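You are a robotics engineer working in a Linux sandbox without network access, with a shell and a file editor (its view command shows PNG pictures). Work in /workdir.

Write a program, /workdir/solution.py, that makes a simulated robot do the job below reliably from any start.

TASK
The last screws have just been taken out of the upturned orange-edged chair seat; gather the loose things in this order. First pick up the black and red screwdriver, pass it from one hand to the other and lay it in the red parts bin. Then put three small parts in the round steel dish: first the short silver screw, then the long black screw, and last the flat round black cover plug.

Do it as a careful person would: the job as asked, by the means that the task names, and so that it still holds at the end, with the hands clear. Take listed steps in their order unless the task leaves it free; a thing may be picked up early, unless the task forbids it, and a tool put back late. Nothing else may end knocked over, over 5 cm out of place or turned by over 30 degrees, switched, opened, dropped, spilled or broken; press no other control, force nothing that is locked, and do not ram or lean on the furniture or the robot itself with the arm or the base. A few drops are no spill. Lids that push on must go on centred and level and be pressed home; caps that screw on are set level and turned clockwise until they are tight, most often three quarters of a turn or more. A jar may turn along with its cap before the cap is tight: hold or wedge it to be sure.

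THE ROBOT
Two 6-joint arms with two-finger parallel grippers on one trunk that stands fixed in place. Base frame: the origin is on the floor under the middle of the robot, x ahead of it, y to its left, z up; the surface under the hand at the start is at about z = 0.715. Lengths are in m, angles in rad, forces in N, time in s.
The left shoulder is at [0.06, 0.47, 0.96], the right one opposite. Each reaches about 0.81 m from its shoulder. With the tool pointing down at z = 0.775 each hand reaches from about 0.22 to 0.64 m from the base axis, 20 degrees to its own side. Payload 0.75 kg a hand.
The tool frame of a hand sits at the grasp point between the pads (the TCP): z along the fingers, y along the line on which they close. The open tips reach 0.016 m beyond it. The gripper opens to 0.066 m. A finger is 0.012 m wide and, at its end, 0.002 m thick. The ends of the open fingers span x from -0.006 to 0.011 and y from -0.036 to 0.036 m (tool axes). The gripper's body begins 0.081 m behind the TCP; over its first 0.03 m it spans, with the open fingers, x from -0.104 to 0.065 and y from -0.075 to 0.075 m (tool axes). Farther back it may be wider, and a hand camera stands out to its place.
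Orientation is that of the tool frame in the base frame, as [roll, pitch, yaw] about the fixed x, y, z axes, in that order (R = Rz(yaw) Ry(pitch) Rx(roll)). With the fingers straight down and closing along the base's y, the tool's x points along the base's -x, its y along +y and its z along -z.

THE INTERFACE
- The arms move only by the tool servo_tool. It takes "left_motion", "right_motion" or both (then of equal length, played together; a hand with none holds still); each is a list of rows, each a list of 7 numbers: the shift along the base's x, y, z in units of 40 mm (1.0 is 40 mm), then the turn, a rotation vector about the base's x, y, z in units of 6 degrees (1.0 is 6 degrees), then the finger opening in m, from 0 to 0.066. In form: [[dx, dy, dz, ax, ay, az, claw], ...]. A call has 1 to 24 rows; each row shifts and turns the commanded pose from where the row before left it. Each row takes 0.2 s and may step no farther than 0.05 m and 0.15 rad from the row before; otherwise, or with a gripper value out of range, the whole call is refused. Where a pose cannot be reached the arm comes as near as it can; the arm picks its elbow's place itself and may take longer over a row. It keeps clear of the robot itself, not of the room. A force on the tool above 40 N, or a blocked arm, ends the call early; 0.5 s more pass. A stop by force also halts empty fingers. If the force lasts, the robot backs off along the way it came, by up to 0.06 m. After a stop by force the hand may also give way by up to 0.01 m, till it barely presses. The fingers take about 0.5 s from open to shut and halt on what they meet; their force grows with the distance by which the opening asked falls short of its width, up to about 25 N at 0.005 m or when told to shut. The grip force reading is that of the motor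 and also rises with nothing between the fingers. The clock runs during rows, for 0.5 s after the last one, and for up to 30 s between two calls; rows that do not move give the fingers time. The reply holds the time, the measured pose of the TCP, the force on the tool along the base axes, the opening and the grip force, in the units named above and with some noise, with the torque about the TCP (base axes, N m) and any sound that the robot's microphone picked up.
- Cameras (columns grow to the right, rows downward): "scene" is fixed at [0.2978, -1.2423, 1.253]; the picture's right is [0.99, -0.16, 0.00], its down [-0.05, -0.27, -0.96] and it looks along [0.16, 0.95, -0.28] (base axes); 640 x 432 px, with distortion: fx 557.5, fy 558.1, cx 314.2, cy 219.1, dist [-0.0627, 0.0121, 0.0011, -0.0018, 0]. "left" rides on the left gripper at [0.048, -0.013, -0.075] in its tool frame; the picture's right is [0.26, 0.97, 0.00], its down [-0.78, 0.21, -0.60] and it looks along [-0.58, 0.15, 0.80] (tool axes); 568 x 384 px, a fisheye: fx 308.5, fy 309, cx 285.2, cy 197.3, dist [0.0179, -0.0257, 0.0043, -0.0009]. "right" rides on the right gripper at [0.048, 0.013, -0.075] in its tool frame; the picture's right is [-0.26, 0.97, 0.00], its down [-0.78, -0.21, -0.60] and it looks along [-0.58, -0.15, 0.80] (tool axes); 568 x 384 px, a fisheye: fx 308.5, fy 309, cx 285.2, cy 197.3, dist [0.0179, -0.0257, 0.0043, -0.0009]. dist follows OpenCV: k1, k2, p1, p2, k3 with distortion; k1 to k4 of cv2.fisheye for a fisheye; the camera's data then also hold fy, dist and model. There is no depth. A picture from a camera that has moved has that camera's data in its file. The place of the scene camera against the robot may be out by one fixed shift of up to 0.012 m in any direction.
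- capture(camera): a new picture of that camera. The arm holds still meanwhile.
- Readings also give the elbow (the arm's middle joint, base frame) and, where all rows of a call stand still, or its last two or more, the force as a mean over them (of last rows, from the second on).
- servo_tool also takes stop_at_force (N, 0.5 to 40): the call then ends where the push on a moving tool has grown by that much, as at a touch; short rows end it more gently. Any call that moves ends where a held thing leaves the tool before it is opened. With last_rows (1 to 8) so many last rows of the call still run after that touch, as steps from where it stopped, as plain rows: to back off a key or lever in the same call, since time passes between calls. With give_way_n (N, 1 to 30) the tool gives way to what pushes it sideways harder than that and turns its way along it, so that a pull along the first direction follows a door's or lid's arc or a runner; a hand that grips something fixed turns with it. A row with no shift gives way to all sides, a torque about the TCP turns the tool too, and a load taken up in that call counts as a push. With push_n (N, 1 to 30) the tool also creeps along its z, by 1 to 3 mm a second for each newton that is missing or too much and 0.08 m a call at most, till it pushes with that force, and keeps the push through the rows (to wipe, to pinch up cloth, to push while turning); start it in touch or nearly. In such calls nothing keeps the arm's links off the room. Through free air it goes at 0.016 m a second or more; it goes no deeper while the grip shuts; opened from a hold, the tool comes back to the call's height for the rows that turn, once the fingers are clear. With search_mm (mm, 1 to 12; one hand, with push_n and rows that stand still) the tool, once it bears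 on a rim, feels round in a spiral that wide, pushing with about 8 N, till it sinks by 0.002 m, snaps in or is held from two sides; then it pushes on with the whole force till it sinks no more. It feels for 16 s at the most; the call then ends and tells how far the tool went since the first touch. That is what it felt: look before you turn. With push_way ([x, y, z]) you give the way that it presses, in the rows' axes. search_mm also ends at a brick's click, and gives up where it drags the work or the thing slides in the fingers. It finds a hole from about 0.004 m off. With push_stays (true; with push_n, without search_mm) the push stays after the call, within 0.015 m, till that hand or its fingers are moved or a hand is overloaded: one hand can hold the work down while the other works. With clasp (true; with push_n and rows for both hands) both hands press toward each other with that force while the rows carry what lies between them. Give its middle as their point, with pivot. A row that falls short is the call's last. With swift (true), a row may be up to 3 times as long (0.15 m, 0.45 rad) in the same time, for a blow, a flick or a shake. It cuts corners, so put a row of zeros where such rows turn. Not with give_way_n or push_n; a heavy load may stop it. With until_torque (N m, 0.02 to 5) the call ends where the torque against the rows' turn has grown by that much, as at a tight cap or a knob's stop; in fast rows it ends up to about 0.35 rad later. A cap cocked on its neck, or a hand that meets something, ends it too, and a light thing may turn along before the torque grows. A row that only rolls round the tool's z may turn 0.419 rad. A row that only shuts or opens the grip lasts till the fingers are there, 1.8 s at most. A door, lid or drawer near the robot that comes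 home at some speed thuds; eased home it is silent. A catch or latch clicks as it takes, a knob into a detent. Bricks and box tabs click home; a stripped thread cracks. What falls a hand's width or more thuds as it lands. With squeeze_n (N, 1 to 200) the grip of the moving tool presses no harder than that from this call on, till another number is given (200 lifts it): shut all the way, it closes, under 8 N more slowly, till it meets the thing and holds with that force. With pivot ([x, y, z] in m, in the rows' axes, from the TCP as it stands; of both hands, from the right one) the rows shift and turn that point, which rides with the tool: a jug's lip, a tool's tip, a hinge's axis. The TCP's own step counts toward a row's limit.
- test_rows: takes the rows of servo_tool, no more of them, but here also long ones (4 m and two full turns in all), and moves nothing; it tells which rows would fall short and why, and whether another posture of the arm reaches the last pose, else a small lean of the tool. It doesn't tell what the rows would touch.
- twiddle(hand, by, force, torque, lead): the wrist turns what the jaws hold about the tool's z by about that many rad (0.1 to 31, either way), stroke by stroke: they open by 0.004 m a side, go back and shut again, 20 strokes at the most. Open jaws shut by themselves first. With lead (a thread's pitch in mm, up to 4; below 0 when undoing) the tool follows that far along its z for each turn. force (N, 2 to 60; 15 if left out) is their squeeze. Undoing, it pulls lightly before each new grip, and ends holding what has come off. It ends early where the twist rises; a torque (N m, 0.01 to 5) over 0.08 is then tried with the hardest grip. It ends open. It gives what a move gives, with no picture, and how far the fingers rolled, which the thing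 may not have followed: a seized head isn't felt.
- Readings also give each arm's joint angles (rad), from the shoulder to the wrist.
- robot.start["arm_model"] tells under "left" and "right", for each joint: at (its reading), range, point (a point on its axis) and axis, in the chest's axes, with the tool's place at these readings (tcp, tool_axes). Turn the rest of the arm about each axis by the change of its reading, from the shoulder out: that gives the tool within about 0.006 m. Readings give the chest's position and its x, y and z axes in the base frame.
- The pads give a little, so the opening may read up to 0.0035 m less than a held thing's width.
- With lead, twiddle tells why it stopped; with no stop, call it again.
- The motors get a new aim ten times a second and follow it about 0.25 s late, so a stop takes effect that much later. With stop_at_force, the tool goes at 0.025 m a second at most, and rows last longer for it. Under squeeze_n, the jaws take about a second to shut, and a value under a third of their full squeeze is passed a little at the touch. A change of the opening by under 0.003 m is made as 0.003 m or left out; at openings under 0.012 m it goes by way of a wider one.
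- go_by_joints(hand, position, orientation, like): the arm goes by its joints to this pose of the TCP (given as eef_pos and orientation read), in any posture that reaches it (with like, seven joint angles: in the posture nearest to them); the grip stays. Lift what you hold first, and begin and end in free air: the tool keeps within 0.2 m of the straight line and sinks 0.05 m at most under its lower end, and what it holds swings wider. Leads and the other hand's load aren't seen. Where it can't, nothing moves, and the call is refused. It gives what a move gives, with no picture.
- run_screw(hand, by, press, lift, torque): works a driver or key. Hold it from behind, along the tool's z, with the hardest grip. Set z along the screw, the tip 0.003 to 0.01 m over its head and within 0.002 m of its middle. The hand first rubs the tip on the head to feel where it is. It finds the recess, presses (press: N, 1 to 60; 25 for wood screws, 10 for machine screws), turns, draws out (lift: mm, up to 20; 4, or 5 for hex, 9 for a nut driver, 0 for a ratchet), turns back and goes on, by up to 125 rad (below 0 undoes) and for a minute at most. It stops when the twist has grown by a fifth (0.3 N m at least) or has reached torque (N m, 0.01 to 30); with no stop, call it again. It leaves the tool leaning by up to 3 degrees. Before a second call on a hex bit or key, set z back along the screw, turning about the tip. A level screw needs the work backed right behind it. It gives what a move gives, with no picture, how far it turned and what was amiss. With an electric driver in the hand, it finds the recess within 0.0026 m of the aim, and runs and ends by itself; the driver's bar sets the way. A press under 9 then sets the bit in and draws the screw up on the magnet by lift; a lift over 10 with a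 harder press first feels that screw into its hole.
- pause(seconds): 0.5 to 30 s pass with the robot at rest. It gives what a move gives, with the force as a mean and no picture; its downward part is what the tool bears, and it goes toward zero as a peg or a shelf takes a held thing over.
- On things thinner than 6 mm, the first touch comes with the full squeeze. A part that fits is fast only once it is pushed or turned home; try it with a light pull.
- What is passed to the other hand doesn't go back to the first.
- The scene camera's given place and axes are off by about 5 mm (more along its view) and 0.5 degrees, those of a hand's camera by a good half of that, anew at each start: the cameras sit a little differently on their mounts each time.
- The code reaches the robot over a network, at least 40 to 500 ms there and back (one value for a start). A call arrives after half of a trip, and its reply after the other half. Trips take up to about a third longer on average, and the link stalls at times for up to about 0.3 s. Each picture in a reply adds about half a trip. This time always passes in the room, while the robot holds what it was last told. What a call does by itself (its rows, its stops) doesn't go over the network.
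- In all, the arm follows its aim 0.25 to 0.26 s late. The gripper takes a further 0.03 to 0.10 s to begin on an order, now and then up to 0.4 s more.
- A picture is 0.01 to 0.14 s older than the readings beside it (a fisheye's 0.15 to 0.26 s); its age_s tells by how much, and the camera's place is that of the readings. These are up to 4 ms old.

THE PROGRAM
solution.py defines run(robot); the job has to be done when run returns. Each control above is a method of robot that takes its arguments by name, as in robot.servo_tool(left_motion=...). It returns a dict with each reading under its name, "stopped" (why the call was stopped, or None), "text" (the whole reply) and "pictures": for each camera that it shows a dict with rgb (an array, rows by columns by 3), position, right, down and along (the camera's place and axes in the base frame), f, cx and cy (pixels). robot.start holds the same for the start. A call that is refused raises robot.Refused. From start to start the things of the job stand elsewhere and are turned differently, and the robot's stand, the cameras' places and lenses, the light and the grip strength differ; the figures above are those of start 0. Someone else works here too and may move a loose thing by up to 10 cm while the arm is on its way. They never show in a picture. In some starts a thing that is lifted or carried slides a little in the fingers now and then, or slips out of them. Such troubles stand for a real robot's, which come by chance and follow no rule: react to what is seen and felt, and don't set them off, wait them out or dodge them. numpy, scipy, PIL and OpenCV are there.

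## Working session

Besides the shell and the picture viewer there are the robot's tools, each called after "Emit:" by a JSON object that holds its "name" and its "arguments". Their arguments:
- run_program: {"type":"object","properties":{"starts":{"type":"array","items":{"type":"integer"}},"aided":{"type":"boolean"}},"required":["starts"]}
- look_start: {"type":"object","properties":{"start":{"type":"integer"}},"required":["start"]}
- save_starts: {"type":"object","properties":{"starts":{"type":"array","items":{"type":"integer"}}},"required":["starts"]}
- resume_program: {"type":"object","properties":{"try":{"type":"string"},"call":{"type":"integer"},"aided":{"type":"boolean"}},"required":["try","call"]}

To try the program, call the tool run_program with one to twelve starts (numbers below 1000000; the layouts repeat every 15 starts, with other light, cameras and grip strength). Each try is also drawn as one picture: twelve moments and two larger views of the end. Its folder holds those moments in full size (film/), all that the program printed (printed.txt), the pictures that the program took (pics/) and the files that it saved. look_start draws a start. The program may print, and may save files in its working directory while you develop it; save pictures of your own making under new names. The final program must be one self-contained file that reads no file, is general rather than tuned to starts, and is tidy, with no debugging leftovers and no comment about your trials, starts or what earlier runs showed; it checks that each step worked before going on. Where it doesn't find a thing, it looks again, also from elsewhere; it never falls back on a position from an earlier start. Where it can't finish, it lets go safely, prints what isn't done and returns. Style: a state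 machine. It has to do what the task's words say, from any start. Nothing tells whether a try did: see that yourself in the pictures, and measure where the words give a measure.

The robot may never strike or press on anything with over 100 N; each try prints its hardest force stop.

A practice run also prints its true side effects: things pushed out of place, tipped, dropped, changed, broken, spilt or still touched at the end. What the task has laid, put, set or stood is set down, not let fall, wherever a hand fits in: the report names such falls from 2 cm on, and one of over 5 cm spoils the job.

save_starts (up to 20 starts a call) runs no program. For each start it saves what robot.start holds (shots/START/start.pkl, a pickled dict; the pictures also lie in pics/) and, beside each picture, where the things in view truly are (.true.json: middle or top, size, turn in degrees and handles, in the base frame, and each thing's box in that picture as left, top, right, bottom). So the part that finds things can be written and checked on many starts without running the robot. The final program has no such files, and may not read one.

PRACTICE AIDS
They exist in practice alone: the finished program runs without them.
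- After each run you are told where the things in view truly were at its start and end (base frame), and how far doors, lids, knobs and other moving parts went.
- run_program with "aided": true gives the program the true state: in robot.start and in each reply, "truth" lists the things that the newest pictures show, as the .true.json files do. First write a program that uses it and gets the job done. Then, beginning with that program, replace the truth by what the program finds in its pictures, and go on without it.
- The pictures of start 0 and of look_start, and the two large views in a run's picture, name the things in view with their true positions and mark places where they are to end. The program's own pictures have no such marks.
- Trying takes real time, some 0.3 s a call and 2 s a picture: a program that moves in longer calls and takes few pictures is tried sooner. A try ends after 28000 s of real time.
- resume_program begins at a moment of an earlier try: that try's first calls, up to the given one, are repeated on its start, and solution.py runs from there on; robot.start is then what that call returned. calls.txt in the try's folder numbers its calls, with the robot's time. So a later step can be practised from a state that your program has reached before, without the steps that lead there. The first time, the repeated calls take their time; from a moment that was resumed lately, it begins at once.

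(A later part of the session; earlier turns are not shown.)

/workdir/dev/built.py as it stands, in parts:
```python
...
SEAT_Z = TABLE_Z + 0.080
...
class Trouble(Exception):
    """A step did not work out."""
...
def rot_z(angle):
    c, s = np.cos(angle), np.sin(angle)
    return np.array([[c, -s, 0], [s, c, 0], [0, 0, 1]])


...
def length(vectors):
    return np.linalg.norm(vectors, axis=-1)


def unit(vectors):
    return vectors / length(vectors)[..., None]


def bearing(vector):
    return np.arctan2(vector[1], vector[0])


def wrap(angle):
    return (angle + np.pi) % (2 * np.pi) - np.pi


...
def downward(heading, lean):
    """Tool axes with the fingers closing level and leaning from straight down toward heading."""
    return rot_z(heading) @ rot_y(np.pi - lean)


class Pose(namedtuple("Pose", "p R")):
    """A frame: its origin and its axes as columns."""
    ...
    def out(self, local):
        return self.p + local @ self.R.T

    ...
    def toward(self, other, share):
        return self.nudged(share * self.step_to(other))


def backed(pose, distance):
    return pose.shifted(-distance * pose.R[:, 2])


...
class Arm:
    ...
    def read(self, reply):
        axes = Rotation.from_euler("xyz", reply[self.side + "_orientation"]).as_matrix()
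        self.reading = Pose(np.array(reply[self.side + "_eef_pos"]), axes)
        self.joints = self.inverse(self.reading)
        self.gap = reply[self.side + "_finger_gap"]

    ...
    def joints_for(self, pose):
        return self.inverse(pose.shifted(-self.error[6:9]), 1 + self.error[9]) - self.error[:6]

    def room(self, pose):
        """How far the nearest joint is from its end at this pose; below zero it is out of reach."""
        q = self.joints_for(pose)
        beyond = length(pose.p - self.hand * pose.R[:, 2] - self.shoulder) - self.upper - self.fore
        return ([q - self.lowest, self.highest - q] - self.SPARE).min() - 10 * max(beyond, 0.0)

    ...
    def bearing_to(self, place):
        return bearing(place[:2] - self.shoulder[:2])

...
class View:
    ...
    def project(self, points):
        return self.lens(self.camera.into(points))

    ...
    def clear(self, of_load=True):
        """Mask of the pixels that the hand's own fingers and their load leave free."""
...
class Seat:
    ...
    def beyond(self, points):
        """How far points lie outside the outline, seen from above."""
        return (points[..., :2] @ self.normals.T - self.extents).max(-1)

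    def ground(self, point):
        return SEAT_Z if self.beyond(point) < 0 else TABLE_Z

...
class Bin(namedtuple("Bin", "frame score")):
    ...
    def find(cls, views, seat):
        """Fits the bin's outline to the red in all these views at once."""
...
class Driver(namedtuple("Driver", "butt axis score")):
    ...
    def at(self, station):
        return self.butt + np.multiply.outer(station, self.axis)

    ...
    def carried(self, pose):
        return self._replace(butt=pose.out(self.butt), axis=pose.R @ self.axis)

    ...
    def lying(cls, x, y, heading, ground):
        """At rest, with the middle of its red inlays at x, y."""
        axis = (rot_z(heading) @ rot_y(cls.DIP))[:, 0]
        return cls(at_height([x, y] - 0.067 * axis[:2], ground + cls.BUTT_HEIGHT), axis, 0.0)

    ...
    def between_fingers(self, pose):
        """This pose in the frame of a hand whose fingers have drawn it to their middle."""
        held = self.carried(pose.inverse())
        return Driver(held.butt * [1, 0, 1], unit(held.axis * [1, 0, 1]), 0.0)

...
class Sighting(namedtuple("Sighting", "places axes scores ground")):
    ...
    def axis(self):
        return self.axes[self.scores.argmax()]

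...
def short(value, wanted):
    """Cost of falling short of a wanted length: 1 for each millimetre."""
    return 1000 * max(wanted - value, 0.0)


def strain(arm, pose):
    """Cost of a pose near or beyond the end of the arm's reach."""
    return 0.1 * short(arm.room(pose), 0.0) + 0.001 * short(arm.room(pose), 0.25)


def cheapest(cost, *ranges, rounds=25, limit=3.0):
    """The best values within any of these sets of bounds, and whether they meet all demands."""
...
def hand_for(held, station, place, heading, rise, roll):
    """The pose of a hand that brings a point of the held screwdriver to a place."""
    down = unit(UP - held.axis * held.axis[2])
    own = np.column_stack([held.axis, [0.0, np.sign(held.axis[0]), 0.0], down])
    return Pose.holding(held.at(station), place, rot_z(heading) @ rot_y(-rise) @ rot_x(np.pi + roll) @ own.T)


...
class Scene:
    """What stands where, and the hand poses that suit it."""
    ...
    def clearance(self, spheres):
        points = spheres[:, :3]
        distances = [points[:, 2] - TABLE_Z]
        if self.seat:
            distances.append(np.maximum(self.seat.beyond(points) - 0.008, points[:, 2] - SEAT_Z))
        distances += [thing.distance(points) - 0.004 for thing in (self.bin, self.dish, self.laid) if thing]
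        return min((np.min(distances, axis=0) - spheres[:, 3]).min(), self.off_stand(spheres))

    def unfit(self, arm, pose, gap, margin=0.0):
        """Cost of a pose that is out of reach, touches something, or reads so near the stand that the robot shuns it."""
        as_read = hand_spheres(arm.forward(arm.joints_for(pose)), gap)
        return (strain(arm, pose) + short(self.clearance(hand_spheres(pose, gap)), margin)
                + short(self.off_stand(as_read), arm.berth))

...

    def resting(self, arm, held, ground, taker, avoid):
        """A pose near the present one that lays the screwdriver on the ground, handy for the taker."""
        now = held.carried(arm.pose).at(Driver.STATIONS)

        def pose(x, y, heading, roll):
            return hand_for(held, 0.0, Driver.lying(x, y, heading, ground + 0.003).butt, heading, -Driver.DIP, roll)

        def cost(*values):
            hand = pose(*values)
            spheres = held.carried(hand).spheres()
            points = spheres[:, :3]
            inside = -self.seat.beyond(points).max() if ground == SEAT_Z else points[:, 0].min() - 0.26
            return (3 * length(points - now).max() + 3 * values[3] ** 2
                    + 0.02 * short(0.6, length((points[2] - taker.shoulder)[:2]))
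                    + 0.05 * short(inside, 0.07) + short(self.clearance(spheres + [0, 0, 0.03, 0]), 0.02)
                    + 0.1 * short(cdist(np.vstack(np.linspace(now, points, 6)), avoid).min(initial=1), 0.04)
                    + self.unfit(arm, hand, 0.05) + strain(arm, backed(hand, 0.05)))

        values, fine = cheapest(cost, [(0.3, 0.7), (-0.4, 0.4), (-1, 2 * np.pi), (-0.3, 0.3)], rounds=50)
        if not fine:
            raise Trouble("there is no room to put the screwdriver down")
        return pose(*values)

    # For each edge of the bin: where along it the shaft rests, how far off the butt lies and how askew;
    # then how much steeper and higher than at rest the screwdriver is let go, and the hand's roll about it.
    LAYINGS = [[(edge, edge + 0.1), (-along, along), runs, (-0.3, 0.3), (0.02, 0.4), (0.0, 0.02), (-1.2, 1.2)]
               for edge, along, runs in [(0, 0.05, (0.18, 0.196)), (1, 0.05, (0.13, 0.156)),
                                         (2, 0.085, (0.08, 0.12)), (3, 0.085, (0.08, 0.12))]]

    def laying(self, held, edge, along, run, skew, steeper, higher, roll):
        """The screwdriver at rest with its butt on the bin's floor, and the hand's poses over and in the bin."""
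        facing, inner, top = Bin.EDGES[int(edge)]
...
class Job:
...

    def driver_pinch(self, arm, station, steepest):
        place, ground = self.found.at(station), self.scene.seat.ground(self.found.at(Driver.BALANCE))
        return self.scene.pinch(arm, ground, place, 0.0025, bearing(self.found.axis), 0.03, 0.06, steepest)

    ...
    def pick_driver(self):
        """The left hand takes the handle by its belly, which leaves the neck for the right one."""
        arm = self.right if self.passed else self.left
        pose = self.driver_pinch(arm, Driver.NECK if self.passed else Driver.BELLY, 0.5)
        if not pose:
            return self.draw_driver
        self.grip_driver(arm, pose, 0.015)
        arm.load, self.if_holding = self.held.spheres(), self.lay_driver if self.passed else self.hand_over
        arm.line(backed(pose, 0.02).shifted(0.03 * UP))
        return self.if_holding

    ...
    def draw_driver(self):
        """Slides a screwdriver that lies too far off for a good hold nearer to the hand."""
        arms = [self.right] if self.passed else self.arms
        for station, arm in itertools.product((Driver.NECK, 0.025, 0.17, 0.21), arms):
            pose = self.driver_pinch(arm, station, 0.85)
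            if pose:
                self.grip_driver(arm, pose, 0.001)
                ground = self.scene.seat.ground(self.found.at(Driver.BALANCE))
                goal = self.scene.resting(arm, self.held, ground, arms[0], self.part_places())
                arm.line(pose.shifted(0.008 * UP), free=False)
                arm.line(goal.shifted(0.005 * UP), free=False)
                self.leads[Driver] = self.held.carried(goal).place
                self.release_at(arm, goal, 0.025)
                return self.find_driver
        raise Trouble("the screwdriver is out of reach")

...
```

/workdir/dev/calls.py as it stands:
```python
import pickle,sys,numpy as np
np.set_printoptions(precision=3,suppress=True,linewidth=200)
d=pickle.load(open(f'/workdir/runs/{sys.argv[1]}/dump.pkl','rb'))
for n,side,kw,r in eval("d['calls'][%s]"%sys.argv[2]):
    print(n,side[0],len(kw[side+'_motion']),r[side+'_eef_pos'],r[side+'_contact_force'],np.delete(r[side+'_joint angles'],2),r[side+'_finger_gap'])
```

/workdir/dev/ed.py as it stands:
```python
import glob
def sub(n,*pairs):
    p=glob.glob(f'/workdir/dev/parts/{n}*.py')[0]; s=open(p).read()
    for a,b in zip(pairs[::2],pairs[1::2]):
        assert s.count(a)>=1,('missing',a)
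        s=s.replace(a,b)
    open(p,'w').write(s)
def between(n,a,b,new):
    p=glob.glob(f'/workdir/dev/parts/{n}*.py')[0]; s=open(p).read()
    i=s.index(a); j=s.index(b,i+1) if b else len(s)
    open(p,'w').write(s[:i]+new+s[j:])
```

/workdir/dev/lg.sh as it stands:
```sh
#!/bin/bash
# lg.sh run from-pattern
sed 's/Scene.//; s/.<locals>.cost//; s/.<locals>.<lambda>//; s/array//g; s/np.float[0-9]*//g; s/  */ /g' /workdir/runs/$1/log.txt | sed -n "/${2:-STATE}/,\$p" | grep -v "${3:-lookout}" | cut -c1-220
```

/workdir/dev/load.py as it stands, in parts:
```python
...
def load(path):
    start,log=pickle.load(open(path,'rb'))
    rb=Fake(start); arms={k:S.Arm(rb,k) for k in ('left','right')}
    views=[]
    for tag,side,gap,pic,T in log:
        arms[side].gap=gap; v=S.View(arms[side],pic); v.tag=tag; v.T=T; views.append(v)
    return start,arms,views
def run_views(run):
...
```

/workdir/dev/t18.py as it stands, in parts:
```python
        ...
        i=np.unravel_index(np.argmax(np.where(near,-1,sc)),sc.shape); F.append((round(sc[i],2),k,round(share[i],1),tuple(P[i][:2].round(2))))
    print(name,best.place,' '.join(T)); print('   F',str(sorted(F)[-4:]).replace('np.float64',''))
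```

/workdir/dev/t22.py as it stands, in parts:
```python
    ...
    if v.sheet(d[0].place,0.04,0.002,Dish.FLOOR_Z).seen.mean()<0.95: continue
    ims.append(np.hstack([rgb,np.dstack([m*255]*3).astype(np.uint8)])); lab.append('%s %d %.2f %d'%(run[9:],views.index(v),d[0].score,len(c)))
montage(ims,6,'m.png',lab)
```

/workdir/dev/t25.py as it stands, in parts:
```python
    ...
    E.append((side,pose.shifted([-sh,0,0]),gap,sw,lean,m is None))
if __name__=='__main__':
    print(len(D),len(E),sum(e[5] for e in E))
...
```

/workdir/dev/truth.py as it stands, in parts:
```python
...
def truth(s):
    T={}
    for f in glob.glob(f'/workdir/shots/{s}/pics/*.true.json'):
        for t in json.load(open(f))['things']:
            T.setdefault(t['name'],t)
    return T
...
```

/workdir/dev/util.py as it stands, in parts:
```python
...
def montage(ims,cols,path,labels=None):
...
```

View /workdir/dev/m.png

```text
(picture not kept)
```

```bash
cd /workdir/dev; export OMP_NUM_THREADS=1; cat > t37.py <<'EOF'
from load import *
from built import *
import re
ims=[];lab=[]
def draw(v,b,col):
    im=v.rgb.copy()
    for z in (0,0.125):
        c=np.array([(-0.075,-0.1175,z),(0.075,-0.1175,z),(0.075,0.1175,z),(-0.075,0.1175,z),(-0.075,-0.1175,z)])
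        pts=np.vstack([np.linspace(c[i],c[i+1],10) for i in range(1 if z else 0,4)])
        cv2.polylines(im,[v.project(b.frame.out(pts)).astype(np.int32)],False,col,1)
    im[v.clear()==0]//=2
    return im
if __name__=='__main__':
  for run,n in (('027_start49',4),('027_start53',2)):
    arms,views,seat=run_views(run)
    vs=[v for v in views if len(v.load)>5 and v.arm.side=='right']
    for v in (vs[::2] if n==4 else vs[:2]):
        b=Bin.find([v],seat); ims.append(draw(v,b,(0,255,0))); lab.append('%s %d %.2f'%(run,views.index(v),b.score))
  montage(ims,3,'m.png',lab)
EOF
python t37.py; for r in ../runs/027_*; do echo -n "$(basename $r): "; grep "\] bin (" $r/log.txt | sed 's/.*array(\[//; s/np.float64//g; s/,  *0.715 *\]), (/ /; s/\([0-9]\.[0-9]\)[0-9]*), (\(0\.[0-9][0-9]\).*/\1 \2/' | tr '\n' ';'; echo; done
```

```text
027_start45:  0.6864, -0.2323 -151.2 0.81; 0.6843, -0.2279 -150.1 0.96; 0.6822, -0.2282 -149.7 0.92;
027_start46:  0.7678, -0.2531 21.3 0.85; 0.7645, -0.2485 22.1 0.95; 0.7645, -0.2489 20.3 0.93;
027_start47:  0.6442, -0.2681 -68.5 0.82; 0.6399, -0.2678 112.3 0.95; 0.6419, -0.2682 -68.6 0.92;
027_start48:  0.6849, -0.3061 31.1 0.84; 0.6832, -0.2999 31.6 0.94; 0.6831, -0.2996 30.8 0.92;
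027_start49:  0.6929, -0.3189 -170.1 0.86; 0.6928, -0.3167 -167.8 0.90; 0.6832, -0.3192 -163.0 0.93; 0.7106, -0.2899 -76.0 0.91; 0.6529, -0.2931 -162.5 0.96; 0.6521, -0.2929 -164.5 0.92;
027_start50:  0.6947, -0.3282 -39.8 0.84; 0.6899, -0.325  -40.8 0.92; 0.688 , -0.3251 -40.0 0.92;
027_start51:  0.7168, -0.3094 -90.1 0.82; 0.6706, -0.3096 90.6 0.93; 0.7207, -0.3082 -88.9 0.90;
027_start52:  0.6282, -0.2323 -127.4 0.83; 0.6272, -0.2301 -127.3 0.95; 0.6255, -0.2298 -127.8 0.93;
027_start53:  0.7377, -0.2073 -65.6 0.77; 0.7403, -0.2045 114.7 0.89; 0.7399, -0.2049 -65.3 0.88; 0.7374, -0.2056 -64.8 0.89;
027_start54:  0.6041, -0.3734 162.6 0.86; 0.601 , -0.3696 162.6 0.95; 0.5979, -0.3695 162.2 0.92;
027_start55:  0.6817, -0.263  30.8 0.84; 0.6815, -0.2601 30.4 0.95; 0.6782, -0.2616 31.6 0.90;
027_start56:  0.5585, -0.2316 -172.7 0.82; 0.5589, -0.2307 -173.3 0.92; 0.5552, -0.2312 -173.5 0.90;
```

View /workdir/dev/m.png

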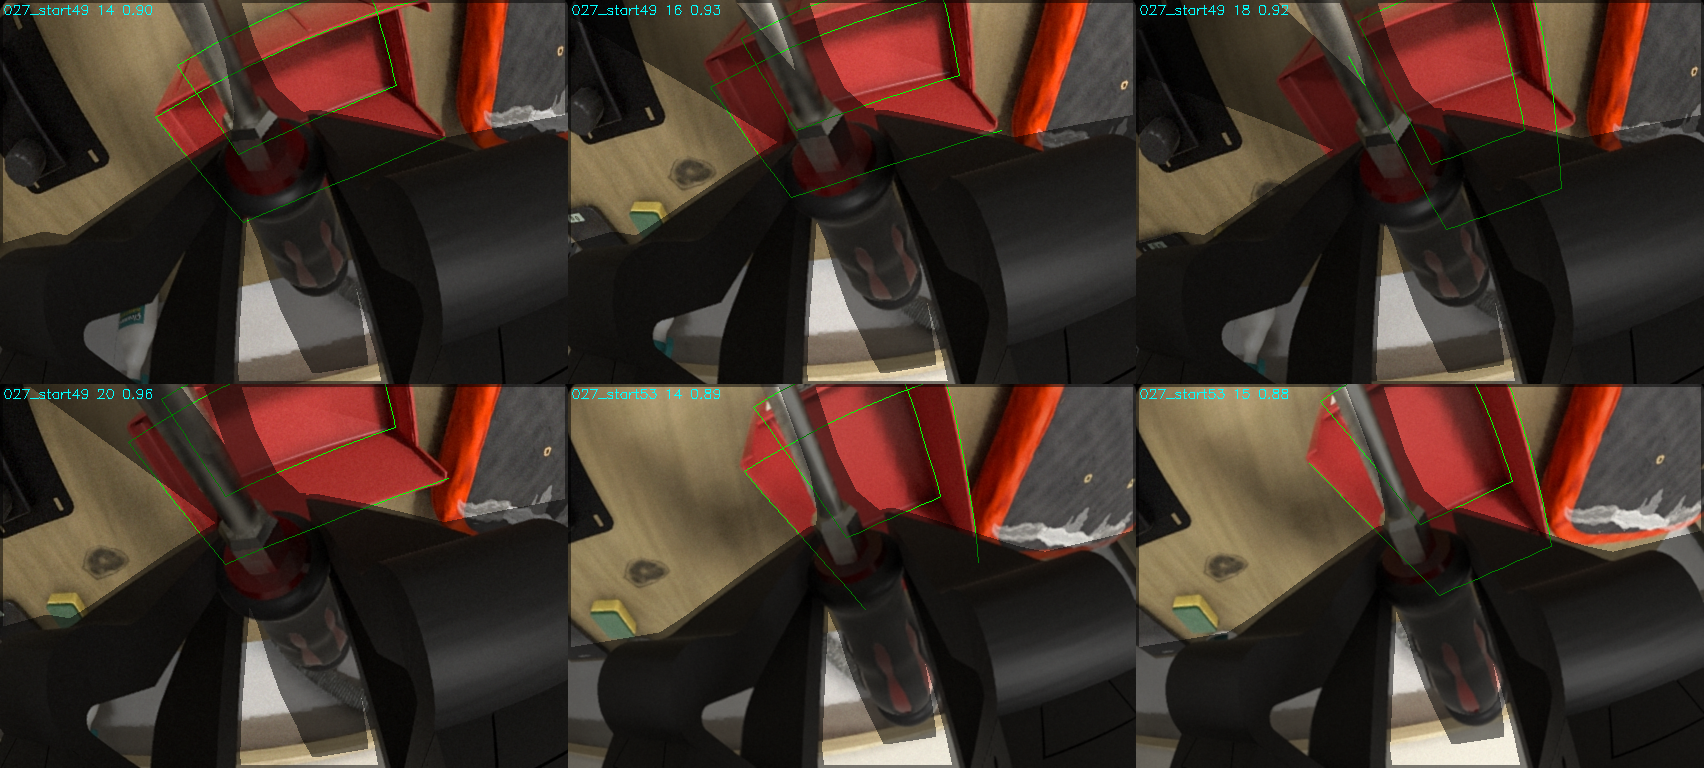

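```bash
cd /workdir/dev; export OMP_NUM_THREADS=1; ./lg.sh 027_start51 "STATE find_driver" "lookout\|dish" | cut -c1-150 | head -42; python calls.py 027_start51 16:28
```

```text
[24 48] STATE find_driver
[27 75] STATE pick_driver
[27 75] cheapest pinch 197.93 [0.122 0.5 ] 728
[27 75] STATE draw_driver
[27 75] cheapest pinch 0.53 [0.405 0.65 ] 392
[29 82] still there [0.6336 0.7108]
[30 84] approach 0.03 [-2. -0.1 -4.8]
[31 86] approach 0.01 [ 0.8 0.4 -0.3]
[32 88] approach 0.0 [-0.1 -0.6 0.7]
[33 92] gap left 0.0244
[33 92] cheapest resting 1.16 [ 0.59 0.173 1.309 -0.138] 2072
[37 105] release err [ 2.9943 -0.4055 7.7731]
[39 110] STATE find_driver
[42 117] STATE pick_driver
[42 117] cheapest pinch 3.62 [-1.135 0.5 ] 728
[42 117] STATE draw_driver
[42 117] cheapest pinch 1.65 [-1.329 0.698] 588
[44 125] still there [0.6563 0.6621]
[45 128] approach 0.03 [-0.3 -0.3 -0.3]
[46 130] approach 0.01 [ 0.5 0.2 -1.4]
[47 132] approach 0.0 [1. 1.3 0.3]
[48 136] gap left 0.0244
[48 136] cheapest resting 0.38 [ 0.59 0.173 1.313 -0.141] 1848
[51 142] release err [-0.7194 -0.9005 -1.4387]
[53 148] STATE find_driver
[56 155] STATE pick_driver
[56 155] cheapest pinch 3.3 [ 1.885 -0.5 ] 728
[56 155] STATE draw_driver
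[56 155] cheapest pinch 4.36 [-1.35 0.653] 672
[56 155] cheapest pinch 311.71 [0.071 0.85 ] 728
[56 155] cheapest pinch 2.02 [-1.277 0.808] 644
[58 165] still there [0.4759 0. ]
[59 168] approach 0.03 [ 1.6 -0. 0.6]
[60 170] approach 0.01 [0.3 1.5 1.1]
[61 172] approach 0.0 [1.5 0.8 1.5]
[62 174] approach + [-0.7 0.2 -1.7]
[63 175] approach + [-0.9 -0.1 -1.7]
[64 177] approach + [ 0.1 -1.1 -0.2]
[65 181] gap left 0.031
[65 181] cheapest resting 1.65 [0.633 0.311 3.861 0.016] 1680
[68 190] !! None ["left hand out of reach, approached as far as the arm can: row 1 (row 1: the arm can't take that pose from this posture; short by 0.
[68 190] TROUBLE the left arm stopped short (no reason given)
30 l 7 [0.691, 0.2599, 0.8348] [-20.9, 8.7, 5.0] [ 0.415  0.92   1.    -0.51   0.7    0.794] 0.06
31 l 6 [0.7058, 0.2617, 0.8234] [-24.6, 10.7, 3.7] [ 0.403  0.991  0.899 -0.494  0.714  0.761] 0.06
32 l 6 [0.7109, 0.2614, 0.8164] [-25.6, 10.6, 3.6] [ 0.4    1.028  0.848 -0.478  0.726  0.737] 0.06
33 l 14 [0.7118, 0.2624, 0.8157] [-22.1, 9.8, 4.2] [ 0.398  1.03   0.846 -0.475  0.724  0.735] 0.0244
34 l 4 [0.7099, 0.2625, 0.8163] [11.6, -4.5, -9.3] [ 0.398  1.028  0.845 -0.468  0.74   0.728] 0.0244
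35 l 24 [0.609, 0.234, 0.8178] [-23.6, 4.0, 1.9] [ 0.204  0.939  1.023  0.73   1.114 -1.838] 0.0244
36 l 5 [0.6014, 0.2313, 0.8189] [-25.3, 6.1, 1.9] [ 0.208  0.984  0.927  0.702  1.239 -1.916] 0.0244
37 l 5 [0.6032, 0.2297, 0.8203] [11.9, -2.2, -1.5] [ 0.209  0.984  0.92   0.702  1.236 -1.923] 0.0244
38 l 8 [0.6034, 0.2294, 0.8199] [13.4, -1.5, -3.0] [ 0.211  0.984  0.922  0.702  1.23  -1.927] 0.049
39 l 8 [0.6071, 0.2676, 0.8599] [-0.9, -1.4, -8.2] [ 0.133  0.932  0.899  0.714  1.358 -1.932] 0.049
40 l 24 [0.5451, 0.2802, 1.0223] [8.0, -2.5, -4.7] [0.372 0.527 0.937 0.003 1.576 0.031] 0.0658
41 l 1 [0.545, 0.2799, 1.0227] [7.6, -1.2, -4.1] [0.372 0.527 0.937 0.003 1.576 0.031] 0.0658
```

```bash
cd /workdir/dev; export OMP_NUM_THREADS=1; ./lg.sh 027_start51 "TROUBLE the left arm" "lookout\|dish\|approach" | cut -c1-150 | head -24; for r in 021_start36 019_start21 027_start48 027_start53 027_start54 019_start14; do echo $r; ./lg.sh $r "STATE find_driver" "lookout\|dish\|approach\|STATE\|still\|gap" | sed '/neck_grip/,$d' | cut -c1-100; done; python - <<'EOF'
import pickle
d=pickle.load(open('/workdir/runs/027_start51/dump.pkl','rb'))
for n,side,kw,r in d['calls']:
    if n in (66,67,68): print(n,r['left_joint angles'],r['left_eef_pos'],[l[:200] for l in r['text'].split('\n') if 'reach' in l])
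EOF
```

```text
[68 190] TROUBLE the left arm stopped short (no reason given)
[68 190] STATE recover
[72 201] STATE find_containers
[72 201] STATE find_driver
[76 210] STATE pick_driver
[76 210] cheapest pinch 0.01 [-0.058 0.118] 392
[78 214] still there [0.6726 0. ]
[82 226] gap left 0.0319
[83 228] STATE hand_over
[83 228] cheapest neck_grip 0.11 [0.69 0.075 0.027 0.18 0.261 0.027 0.004 0.125] 8176
[83 228] cheapest meeting 0.63 [ 0.515 0.063 0.858 3.618 0.007 -0.088 -1.628] 4018
[83 228] meet a.joints [0.52 0.75 1.26 0.61 0.56 0.56] [ 0.73 0.92 1.11 1.41 0.45 -0.5 ]
[87 269] seen_again [6.2017 2.4817 5.4671] [0.5989 0.7046]
[91 282] gap right 0.0246
[93 287] STATE lay_driver
[96 298] bin (([ 0.6706, -0.3096, 0.715 ]), (90.62674239790685), (0.9357762017336485))
[96 298] sag 0.042422444646528404
[97 298] cheapest plan_laying 0.06 [ 1.06 -0.028 0.156 -0.195 0.02 0. -0.488] 5488
[100 325] bin change 0
[101 325] sag 0.05164348967056448
[102 329] rest [ 0.64 -0.2963 0.7922] [169.462 34.8377]
[103 333] release err [0.1159 3.7356 3.4796]
[105 339] STATE check_driver
[107 342] bin (([ 0.7207, -0.3082, 0.715 ]), (-88.92471436013888), (0.9098289673089414))
021_start36
[27 66] cheapest pinch 199.9 [0.122 0.5 ] 728
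[27 66] cheapest pinch 0.53 [0.405 0.649] 420
[33 80] cheapest resting 1.08 [ 0.584 0.168 1.354 -0.12 ] 2072
[37 91] release err [0.4154 2.0321 0.8202]
[42 103] cheapest pinch 0.76 [ 2.024 -0.499] 700
019_start21
[27 72] cheapest pinch 199.95 [0.122 0.5 ] 728
[27 72] cheapest pinch 0.53 [0.406 0.649] 392
[33 89] cheapest resting 1.11 [ 0.586 0.168 1.374 -0.101] 2072
[37 100] release err [1.9382 1.876 0.598 ]
[41 112] cheapest pinch 0.81 [ 2.013 -0.499] 672
027_start48
[27 71] cheapest pinch 7.51 [0.251 0.5 ] 728
[27 71] cheapest pinch 0.11 [0.55 0.303] 448
[33 86] cheapest resting 0.21 [ 0.604 0.241 3.245 -0.005] 952
[36 92] release err [ 0.0113 0.9527 -2.7012]
[40 100] cheapest pinch 0.09 [0.486 0.269] 392
027_start53
[27 85] cheapest pinch 2.9 [0.39 0.5 ] 728
027_start54
[27 71] cheapest pinch 174.89 [0.126 0.5 ] 728
[27 71] cheapest pinch 0.82 [0.735 0.74 ] 588
[33 88] cheapest resting 0.61 [0.559 0.129 3.739 0.082] 2240
[36 95] release err [ 0.118 1.6639 -0.8675]
[40 106] cheapest pinch 0.75 [-1.973 -0.499] 728
019_start14
[27 69] cheapest pinch 67.26 [0.291 0.5 ] 728
[27 69] cheapest pinch 0.29 [0.643 0.496] 364
[33 85] cheapest resting 0.3 [ 0.588 0.203 3.386 -0.009] 1456
[36 91] release err [ 0.4583 -0.2581 0.5567]
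[40 100] cheapest pinch 0.13 [0.695 0.316] 308
66 [0.354, 1.143, 0.0, 0.695, 0.794, 1.353, -1.703] [0.5674, 0.1333, 0.8084] []
67 [0.367, 0.691, 0.0, 1.625, 0.972, 0.035, -1.025] [0.6197, 0.2484, 0.8118] []
68 [0.367, 0.691, 0.0, 1.627, 0.918, 0.024, -0.962] [0.6203, 0.2501, 0.8119] ["left hand out of reach, approached as far as the arm can: row 1 (row 1: the arm can't take that pose from this posture; short by 0.013 m and 0.07 rad)"]
```

```bash
cd /workdir/dev; export OMP_NUM_THREADS=1; cat t11.py; cat truth.py | head -20; cat > t38.py <<'EOF'
from load import *
from built import *
from truth import truth
import built
last={}
built.LOG=lambda *a: last.update(v=a)
rng=np.random.default_rng(0)
def chain(sc,arms,d,avoid):
    L=arms['left']; out=[]
    def pinch(arm,st,steep): return sc.pinch(arm,sc.seat.ground(d.at(0.08)),d.at(st),0.0025,bearing(d.axis),0.03,0.06,steep)
    for k in range(4):
        if pinch(L,Driver.BELLY,0.5): out.append('OK %.2f %s'%(last['v'][2],last['v'][3].round(2))); return out
        for st,arm in itertools.product((Driver.NECK,0.025,0.17,0.21),arms.values()):
            p=pinch(arm,st,0.85)
            if p: break
        else: return out+['UNREACHABLE']
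        arm.joints=arm.joints_for(p); held=d.between_fingers(p)
        try: g=sc.resting(arm,held,SEAT_Z,L,avoid)
        except Trouble: return out+['NOREST %.1f'%last['v'][2]]
        d=held.carried(g); out.append('%s%.2f->c%.1f (%.2f %.2f %d) room %.2f'%(arm.side[0],st,last['v'][2],*d.at(.045)[:2],np.degrees(bearing(d.axis)),min(arm.room(p.toward(g,s)) for s in np.linspace(0,1,20))))
        d=Driver.lying(*(d.at(0.067)[:2]+rng.normal(0,0.005,2)),bearing(d.axis)+rng.normal(0,0.05),SEAT_Z)
    return out+['ENDLESS']
for run,s in (('027_start51',6),('027_start54',9),('019_start14',14),('027_start48',3)):
    arms,views,seat=run_views(run); T=truth(s); sc=Scene(); sc.seat=seat
    avoid=np.array([T[k]['centre'] for k in ('short screw','long screw','cover plug')])
    c=np.array(T['cross-head screwdriver']['centre'])[:2]; h=np.radians(-172)
    for k in range(int(sys.argv[1])):
        for _ in range(99):
            cc=c+(k>0)*rng.uniform(0.04,0.1)*unit(rng.normal(size=2)); hh=h+(k>0)*rng.uniform(-0.7,0.7)
            d=Driver.lying(*(cc-0.05*rot_z(hh)[:2,0]),hh,SEAT_Z)
            if seat.beyond(d.at(np.array([0,0.23]))).max()<-0.01: break
        print(s,cc.round(2),round(np.degrees(hh)),*chain(sc,arms,d,avoid),sep=' | ',flush=True)
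EOF
timeout 550 python t38.py 5
```

```text
from load import *
from truth import truth
S.LOG=lambda *a: print('   ',a[1].split('.')[1],*a[2:])
start,arms,views,seat0=pickle.load(open('/workdir/dev/cal_5.pkl','rb')); c0=np.array(views[-1].T['short screw']['centre'][:2])
import copy
def world(s):
    T=truth(s); rb=Fake(pickle.load(open(f'/workdir/shots/{s}/start.pkl','rb'))); L,R=S.Arm(rb,'left'),S.Arm(rb,'right')
    sc=S.Scene(); seat=copy.deepcopy(seat0); d=np.array(T['cross-head screwdriver']['centre'][:2])-[0.166,0.068]-c0; seat.outline=seat.outline+d; seat.extents=seat.extents+seat.normals@d; sc.seat=seat
    b=T['parts bin']; sc.bin=S.Bin(S.Pose(S.at_height(b['centre'],S.TABLE_Z),S.rot_z(np.radians(b['yaw']))),1); sc.dish=S.Dish(S.at_height(T['parts dish']['centre'],S.Dish.FLOOR_Z),1)
    D=T['cross-head screwdriver']; h=np.radians(D['yaw']); p=np.array(D['centre'][:2])-0.05*np.array([np.cos(h),np.sin(h)])
    return T,L,R,sc,S.Driver.lying(*p,h,S.SEAT_Z),c0+d
if __name__=='__main__':
  for s in map(int,sys.argv[1:]):
    T,L,R,sc,drv,sh=world(s); t=time.time()
    print(s,'bin dist %.2f rel yaw %.0f'%(S.length((sc.bin.place-R.shoulder)[:2]),np.degrees(S.wrap(S.bearing(sc.bin.frame.R[:,1])-R.bearing_to(sc.bin.place)))))
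    for st in (0.045,0.065,0.12):
        pose=sc.pinch(L,drv.at(st),S.SEAT_Z,0.003,S.bearing(drv.axis),0.03,0.06)
        if pose: break
    print('   st',st,'dist %.3f'%S.length((drv.at(0.045)-L.shoulder)[:2]))
    w=sc.neck_grip(R)
    try: sc.meeting(L,drv.between_fingers(pose) if st<0.1 else S.grip_on(0.045,0.4),R,w)
    except Exception as e: print('   ',e)
    print('    t',round(time.time()-t),flush=True)
import json,glob,pickle
def truth(s):
    T={}
    for f in glob.glob(f'/workdir/shots/{s}/pics/*.true.json'):
        for t in json.load(open(f))['things']:
            T.setdefault(t['name'],t)
    return T
if __name__=='__main__':
    names=set()
    for s in range(20): names|=set(truth(s))
    print(names)
    for n in ['cross-head screwdriver','parts bin','parts dish','short screw','long screw','cover plug','washer']:
        print(n)
        for s in range(20):
            t=truth(s).get(n)
            print('  ',s,t and (t['centre'],t['size'],t['yaw'],t['tilt'],t['foot_top_z']))
    for s in range(20):
        d=pickle.load(open(f'shots/{s}/start.pkl','rb'))
        print(s,d['left_eef_pos'],d['left_orientation'],d['right_eef_pos'],d['right_orientation'],d['chest position'],d['pictures']['scene']['position'],d['pictures']['scene']['along'])
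6 | [0.72 0.27] | -172 | l0.12->c1.0 (0.58 0.15 74) room 0.16 | OK 0.55 [-1.19  0.5 ]
6 | [0.68 0.19] | -147 | l0.17->c0.8 (0.64 0.25 -127) room 0.00 | UNREACHABLE
6 | [0.65 0.22] | -169 | NOREST 4.1
6 | [0.77 0.26] | -202 | l0.12->c1.2 (0.58 0.15 75) room 0.00 | OK 0.57 [-1.2  0.5]
6 | [0.68 0.22] | -157 | l0.12->c1.5 (0.63 0.27 -122) room 0.08 | OK 1.95 [-1.86 -0.5 ]
9 | [0.62 0.07] | -172 | l0.12->c0.6 (0.58 0.14 -145) room 0.00 | OK 0.74 [-1.97 -0.5 ]
9 | [0.58 0.12] | -164 | l0.12->c0.4 (0.58 0.14 -144) room 0.22 | OK 0.75 [-2.  -0.5]
9 | [0.66 0.11] | -145 | r0.21->c0.5 (0.55 0.13 -108) room 0.00 | OK 0.69 [-1.26  0.48]
9 | [0.57 0.08] | -176 | l0.12->c0.5 (0.58 0.14 -144) room 0.22 | OK 0.82 [-2.01 -0.5 ]
9 | [0.58 0.12] | -166 | l0.12->c0.4 (0.58 0.14 -144) room 0.24 | OK 1.11 [-1.91 -0.5 ]
14 | [0.62 0.14] | -172 | l0.12->c0.3 (0.61 0.21 -166) room 0.22 | OK 0.13 [0.62 0.33]
14 | [0.71 0.15] | -172 | l0.17->c0.6 (0.62 0.22 -169) room 0.06 | OK 0.12 [0.57 0.33]
14 | [0.54 0.18] | -203 | OK 0.15 [0.12 0.38]
14 | [0.57 0.06] | -200 | l0.12->c1.2 (0.60 0.19 -156) room 0.24 | OK 0.21 [0.82 0.42]
14 | [0.55 0.17] | -138 | OK 0.55 [-2.  -0.5]
3 | [0.62 0.21] | -172 | l0.12->c0.2 (0.63 0.25 -173) room 0.25 | OK 0.07 [0.38 0.25]
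3 | [0.58 0.22] | -151 | OK 0.24 [0.83 0.43]
3 | [0.66 0.16] | -145 | UNREACHABLE
3 | [0.64 0.25] | -135 | l0.12->c0.2 (0.63 0.27 -136) room 0.08 | OK 0.45 [-2.16 -0.42]
3 | [0.57 0.13] | -165 | l0.12->c0.2 (0.59 0.18 -149) room 0.25 | OK 0.25 [0.97 0.43]
```

```bash
cd /workdir/dev; export OMP_NUM_THREADS=1; python - <<'EOF'
from ed import *
between('50','    def resting(self','    # For each edge of the bin','''    def resting(self, arm, held, ground, taker, avoid):
        """A pose near the present one that lays the screwdriver on the ground, handy for the taker."""
        start = arm.pose
        now = held.carried(start).at(Driver.STATIONS)

        def pose(x, y, heading, roll):
            return hand_for(held, 0.0, Driver.lying(x, y, heading, ground + 0.003).butt, heading, -Driver.DIP, roll)

        def cost(x, y, heading, roll, lean):
            hand = pose(x, y, heading, roll)
            spheres = held.carried(hand).spheres()
            points, belly = spheres[:, :3], held.carried(hand).at(Driver.BELLY)
            inside = -self.seat.beyond(points).max() if ground == SEAT_Z else points[:, 0].min() - 0.26
            swing = wrap(2 * (heading - taker.bearing_to(belly))) / 2
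            again = Pose(belly, downward(taker.bearing_to(belly) + swing, lean))
            return (3 * length(points - now).max() + 3 * roll ** 2 + lean ** 2 + 0.2 * swing ** 2
                    + 0.5 * np.log1p(strain(taker, again) + strain(taker, backed(again, 0.07)))
                    + 0.01 * short(0.6, length((belly - taker.shoulder)[:2]))
                    + 0.05 * short(inside, 0.07) + short(self.clearance(spheres + [0, 0, 0.03, 0]), 0.02)
                    + 0.07 * short(cdist(np.vstack(np.linspace(now, points, 6)), avoid).min(initial=1), 0.04)
                    + self.unfit(arm, hand, 0.05) + strain(arm, backed(hand, 0.05))
                    + max(strain(arm, start.toward(hand, share)) for share in (0.25, 0.5, 0.75)))

        values, fine = cheapest(cost, *([(0.3, 0.7), (-0.4, 0.4), (way - 1.7, way + 1.7), (-0.3, 0.3), (0.0, 0.45)]
                                        for way in bearing(now[-1] - now[0]) + np.array([-1.4, 1.4])), rounds=50, limit=6.0)
        if not fine:
            raise Trouble("there is no room to put the screwdriver down")
        return pose(*values[:4])

''')
sub('60','def driver_pinch(self, arm, station, steepest):','def driver_pinch(self, arm, station, slack, steepest):',
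 'bearing(self.found.axis), 0.03, 0.06, steepest)','bearing(self.found.axis), slack, 0.06, steepest)',
 'Driver.BELLY, 0.5)','Driver.BELLY, 0.03, 0.5)','self.driver_pinch(arm, station, 0.85)','self.driver_pinch(arm, station, 0.4 if station < 0.15 else 0.7, 0.85)')
s=open('t38.py').read().replace("bearing(d.axis),0.03,0.06,steep","bearing(d.axis),0.03 if steep<0.6 else 0.4 if st<0.15 else 0.7,0.06,steep").replace("arm.joints=arm.joints_for(p);","out.append('sk %.2f'%abs(d.axis@p.R[:,1])); arm.joints=arm.joints_for(p);").replace("    for k in range(int(sys.argv[1])):\n","    for k in range(int(sys.argv[1])):\n        rng=np.random.default_rng(100*s+k)\n")
open('t38.py','w').write(s)
EOF
timeout 570 python t38.py 7
```

```text
6 | [0.72 0.27] | -172 | sk 0.07 | l0.12->c1.1 (0.68 0.32 -149) room 0.17 | OK 0.26 [0.74 0.45]
6 | [0.69 0.32] | -174 | sk 0.03 | l0.12->c1.0 (0.67 0.32 -148) room 0.24 | OK 0.31 [0.77 0.5 ]
6 | [0.71 0.21] | -169 | sk 0.13 | l0.12->c1.6 (0.61 0.14 104) room 0.12 | OK 0.37 [-0.71  0.5 ]
6 | [0.73 0.22] | -180 | sk 0.09 | l0.12->c1.3 (0.69 0.33 -154) room 0.12 | OK 0.30 [0.56 0.5 ]
6 | [0.75 0.31] | -192 | sk 0.01 | l0.12->c1.2 (0.68 0.32 -148) room 0.14 | OK 0.38 [0.84 0.5 ]
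6 | [0.67 0.25] | -171 | sk 0.05 | l0.12->c1.1 (0.68 0.33 -153) room 0.23 | OK 0.33 [0.72 0.5 ]
6 | [0.8  0.29] | -177 | sk 0.07 | l0.17->c1.3 (0.68 0.32 -149) room 0.12 | OK 0.29 [0.66 0.49]
9 | [0.62 0.07] | -172 | sk 0.16 | l0.12->c1.2 (0.61 0.15 -167) room 0.10 | OK 0.38 [0.69 0.5 ]
9 | [0.54 0.03] | -144 | sk 0.39 | l0.12->c3.4 (0.61 0.15 -166) room 0.01 | OK 0.39 [0.75 0.5 ]
9 | [0.62 0.12] | -165 | sk 0.15 | l0.12->c1.0 (0.61 0.15 -167) room 0.17 | OK 0.34 [0.64 0.5 ]
9 | [0.64 0.03] | -140 | sk 0.00 | r0.17->c0.8 (0.50 0.08 -81) room 0.13 | OK 0.06 [-0.66  0.18]
9 | [0.61 0.01] | -194 | sk 0.11 | l0.12->c1.4 (0.61 0.15 -167) room 0.07 | OK 0.28 [0.61 0.49]
9 | [0.71 0.1 ] | -180 | sk 0.14 | l0.17->c1.4 (0.61 0.15 -167) room 0.10 | OK 0.31 [0.65 0.5 ]
9 | [0.66 0.15] | -152 | sk 0.24 | l0.12->c1.2 (0.61 0.15 -167) room 0.00 | OK 0.34 [0.7 0.5]
14 | [0.62 0.14] | -172 | sk 0.09 | l0.12->c0.5 (0.61 0.23 -163) room 0.22 | OK 0.10 [0.69 0.26]
14 | [0.68 0.08] | -146 | sk 0.52 | l0.21->c0.9 (0.61 0.23 -163) room 0.00 | OK 0.10 [0.72 0.26]
14 | [0.55 0.12] | -192 | OK 0.50 [0.33 0.5 ]
14 | [0.63 0.08] | -177 | sk 0.14 | l0.12->c0.7 (0.61 0.22 -163) room 0.13 | OK 0.10 [0.63 0.29]
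14 | [0.6  0.09] | -201 | sk 0.03 | l0.12->c0.7 (0.61 0.22 -163) room 0.23 | OK 0.12 [0.69 0.3 ]
14 | [0.59 0.09] | -193 | sk 0.04 | l0.12->c0.7 (0.61 0.22 -163) room 0.24 | OK 0.11 [0.75 0.28]
14 | [0.57 0.14] | -200 | sk 0.01 | l0.12->c0.6 (0.61 0.22 -163) room 0.25 | OK 0.15 [0.78 0.34]
3 | [0.62 0.21] | -172 | sk 0.04 | l0.12->c0.3 (0.62 0.27 -174) room 0.25 | OK 0.06 [0.38 0.22]
3 | [0.57 0.16] | -138 | OK 1.08 [-2.01 -0.5 ]
3 | [0.59 0.13] | -167 | sk 0.08 | l0.12->c0.7 (0.59 0.19 -147) room 0.23 | OK 0.34 [-2.05 -0.36]
3 | [0.59 0.16] | -190 | sk 0.01 | l0.12->c0.5 (0.61 0.24 -169) room 0.25 | OK 0.05 [0.49 0.2 ]
3 | [0.54 0.2 ] | -162 | OK 0.13 [0.72 0.32]
3 | [0.56 0.28] | -168 | OK 0.07 [0.51 0.23]
3 | [0.58 0.19] | -143 | OK 0.60 [-2.14 -0.5 ]
```

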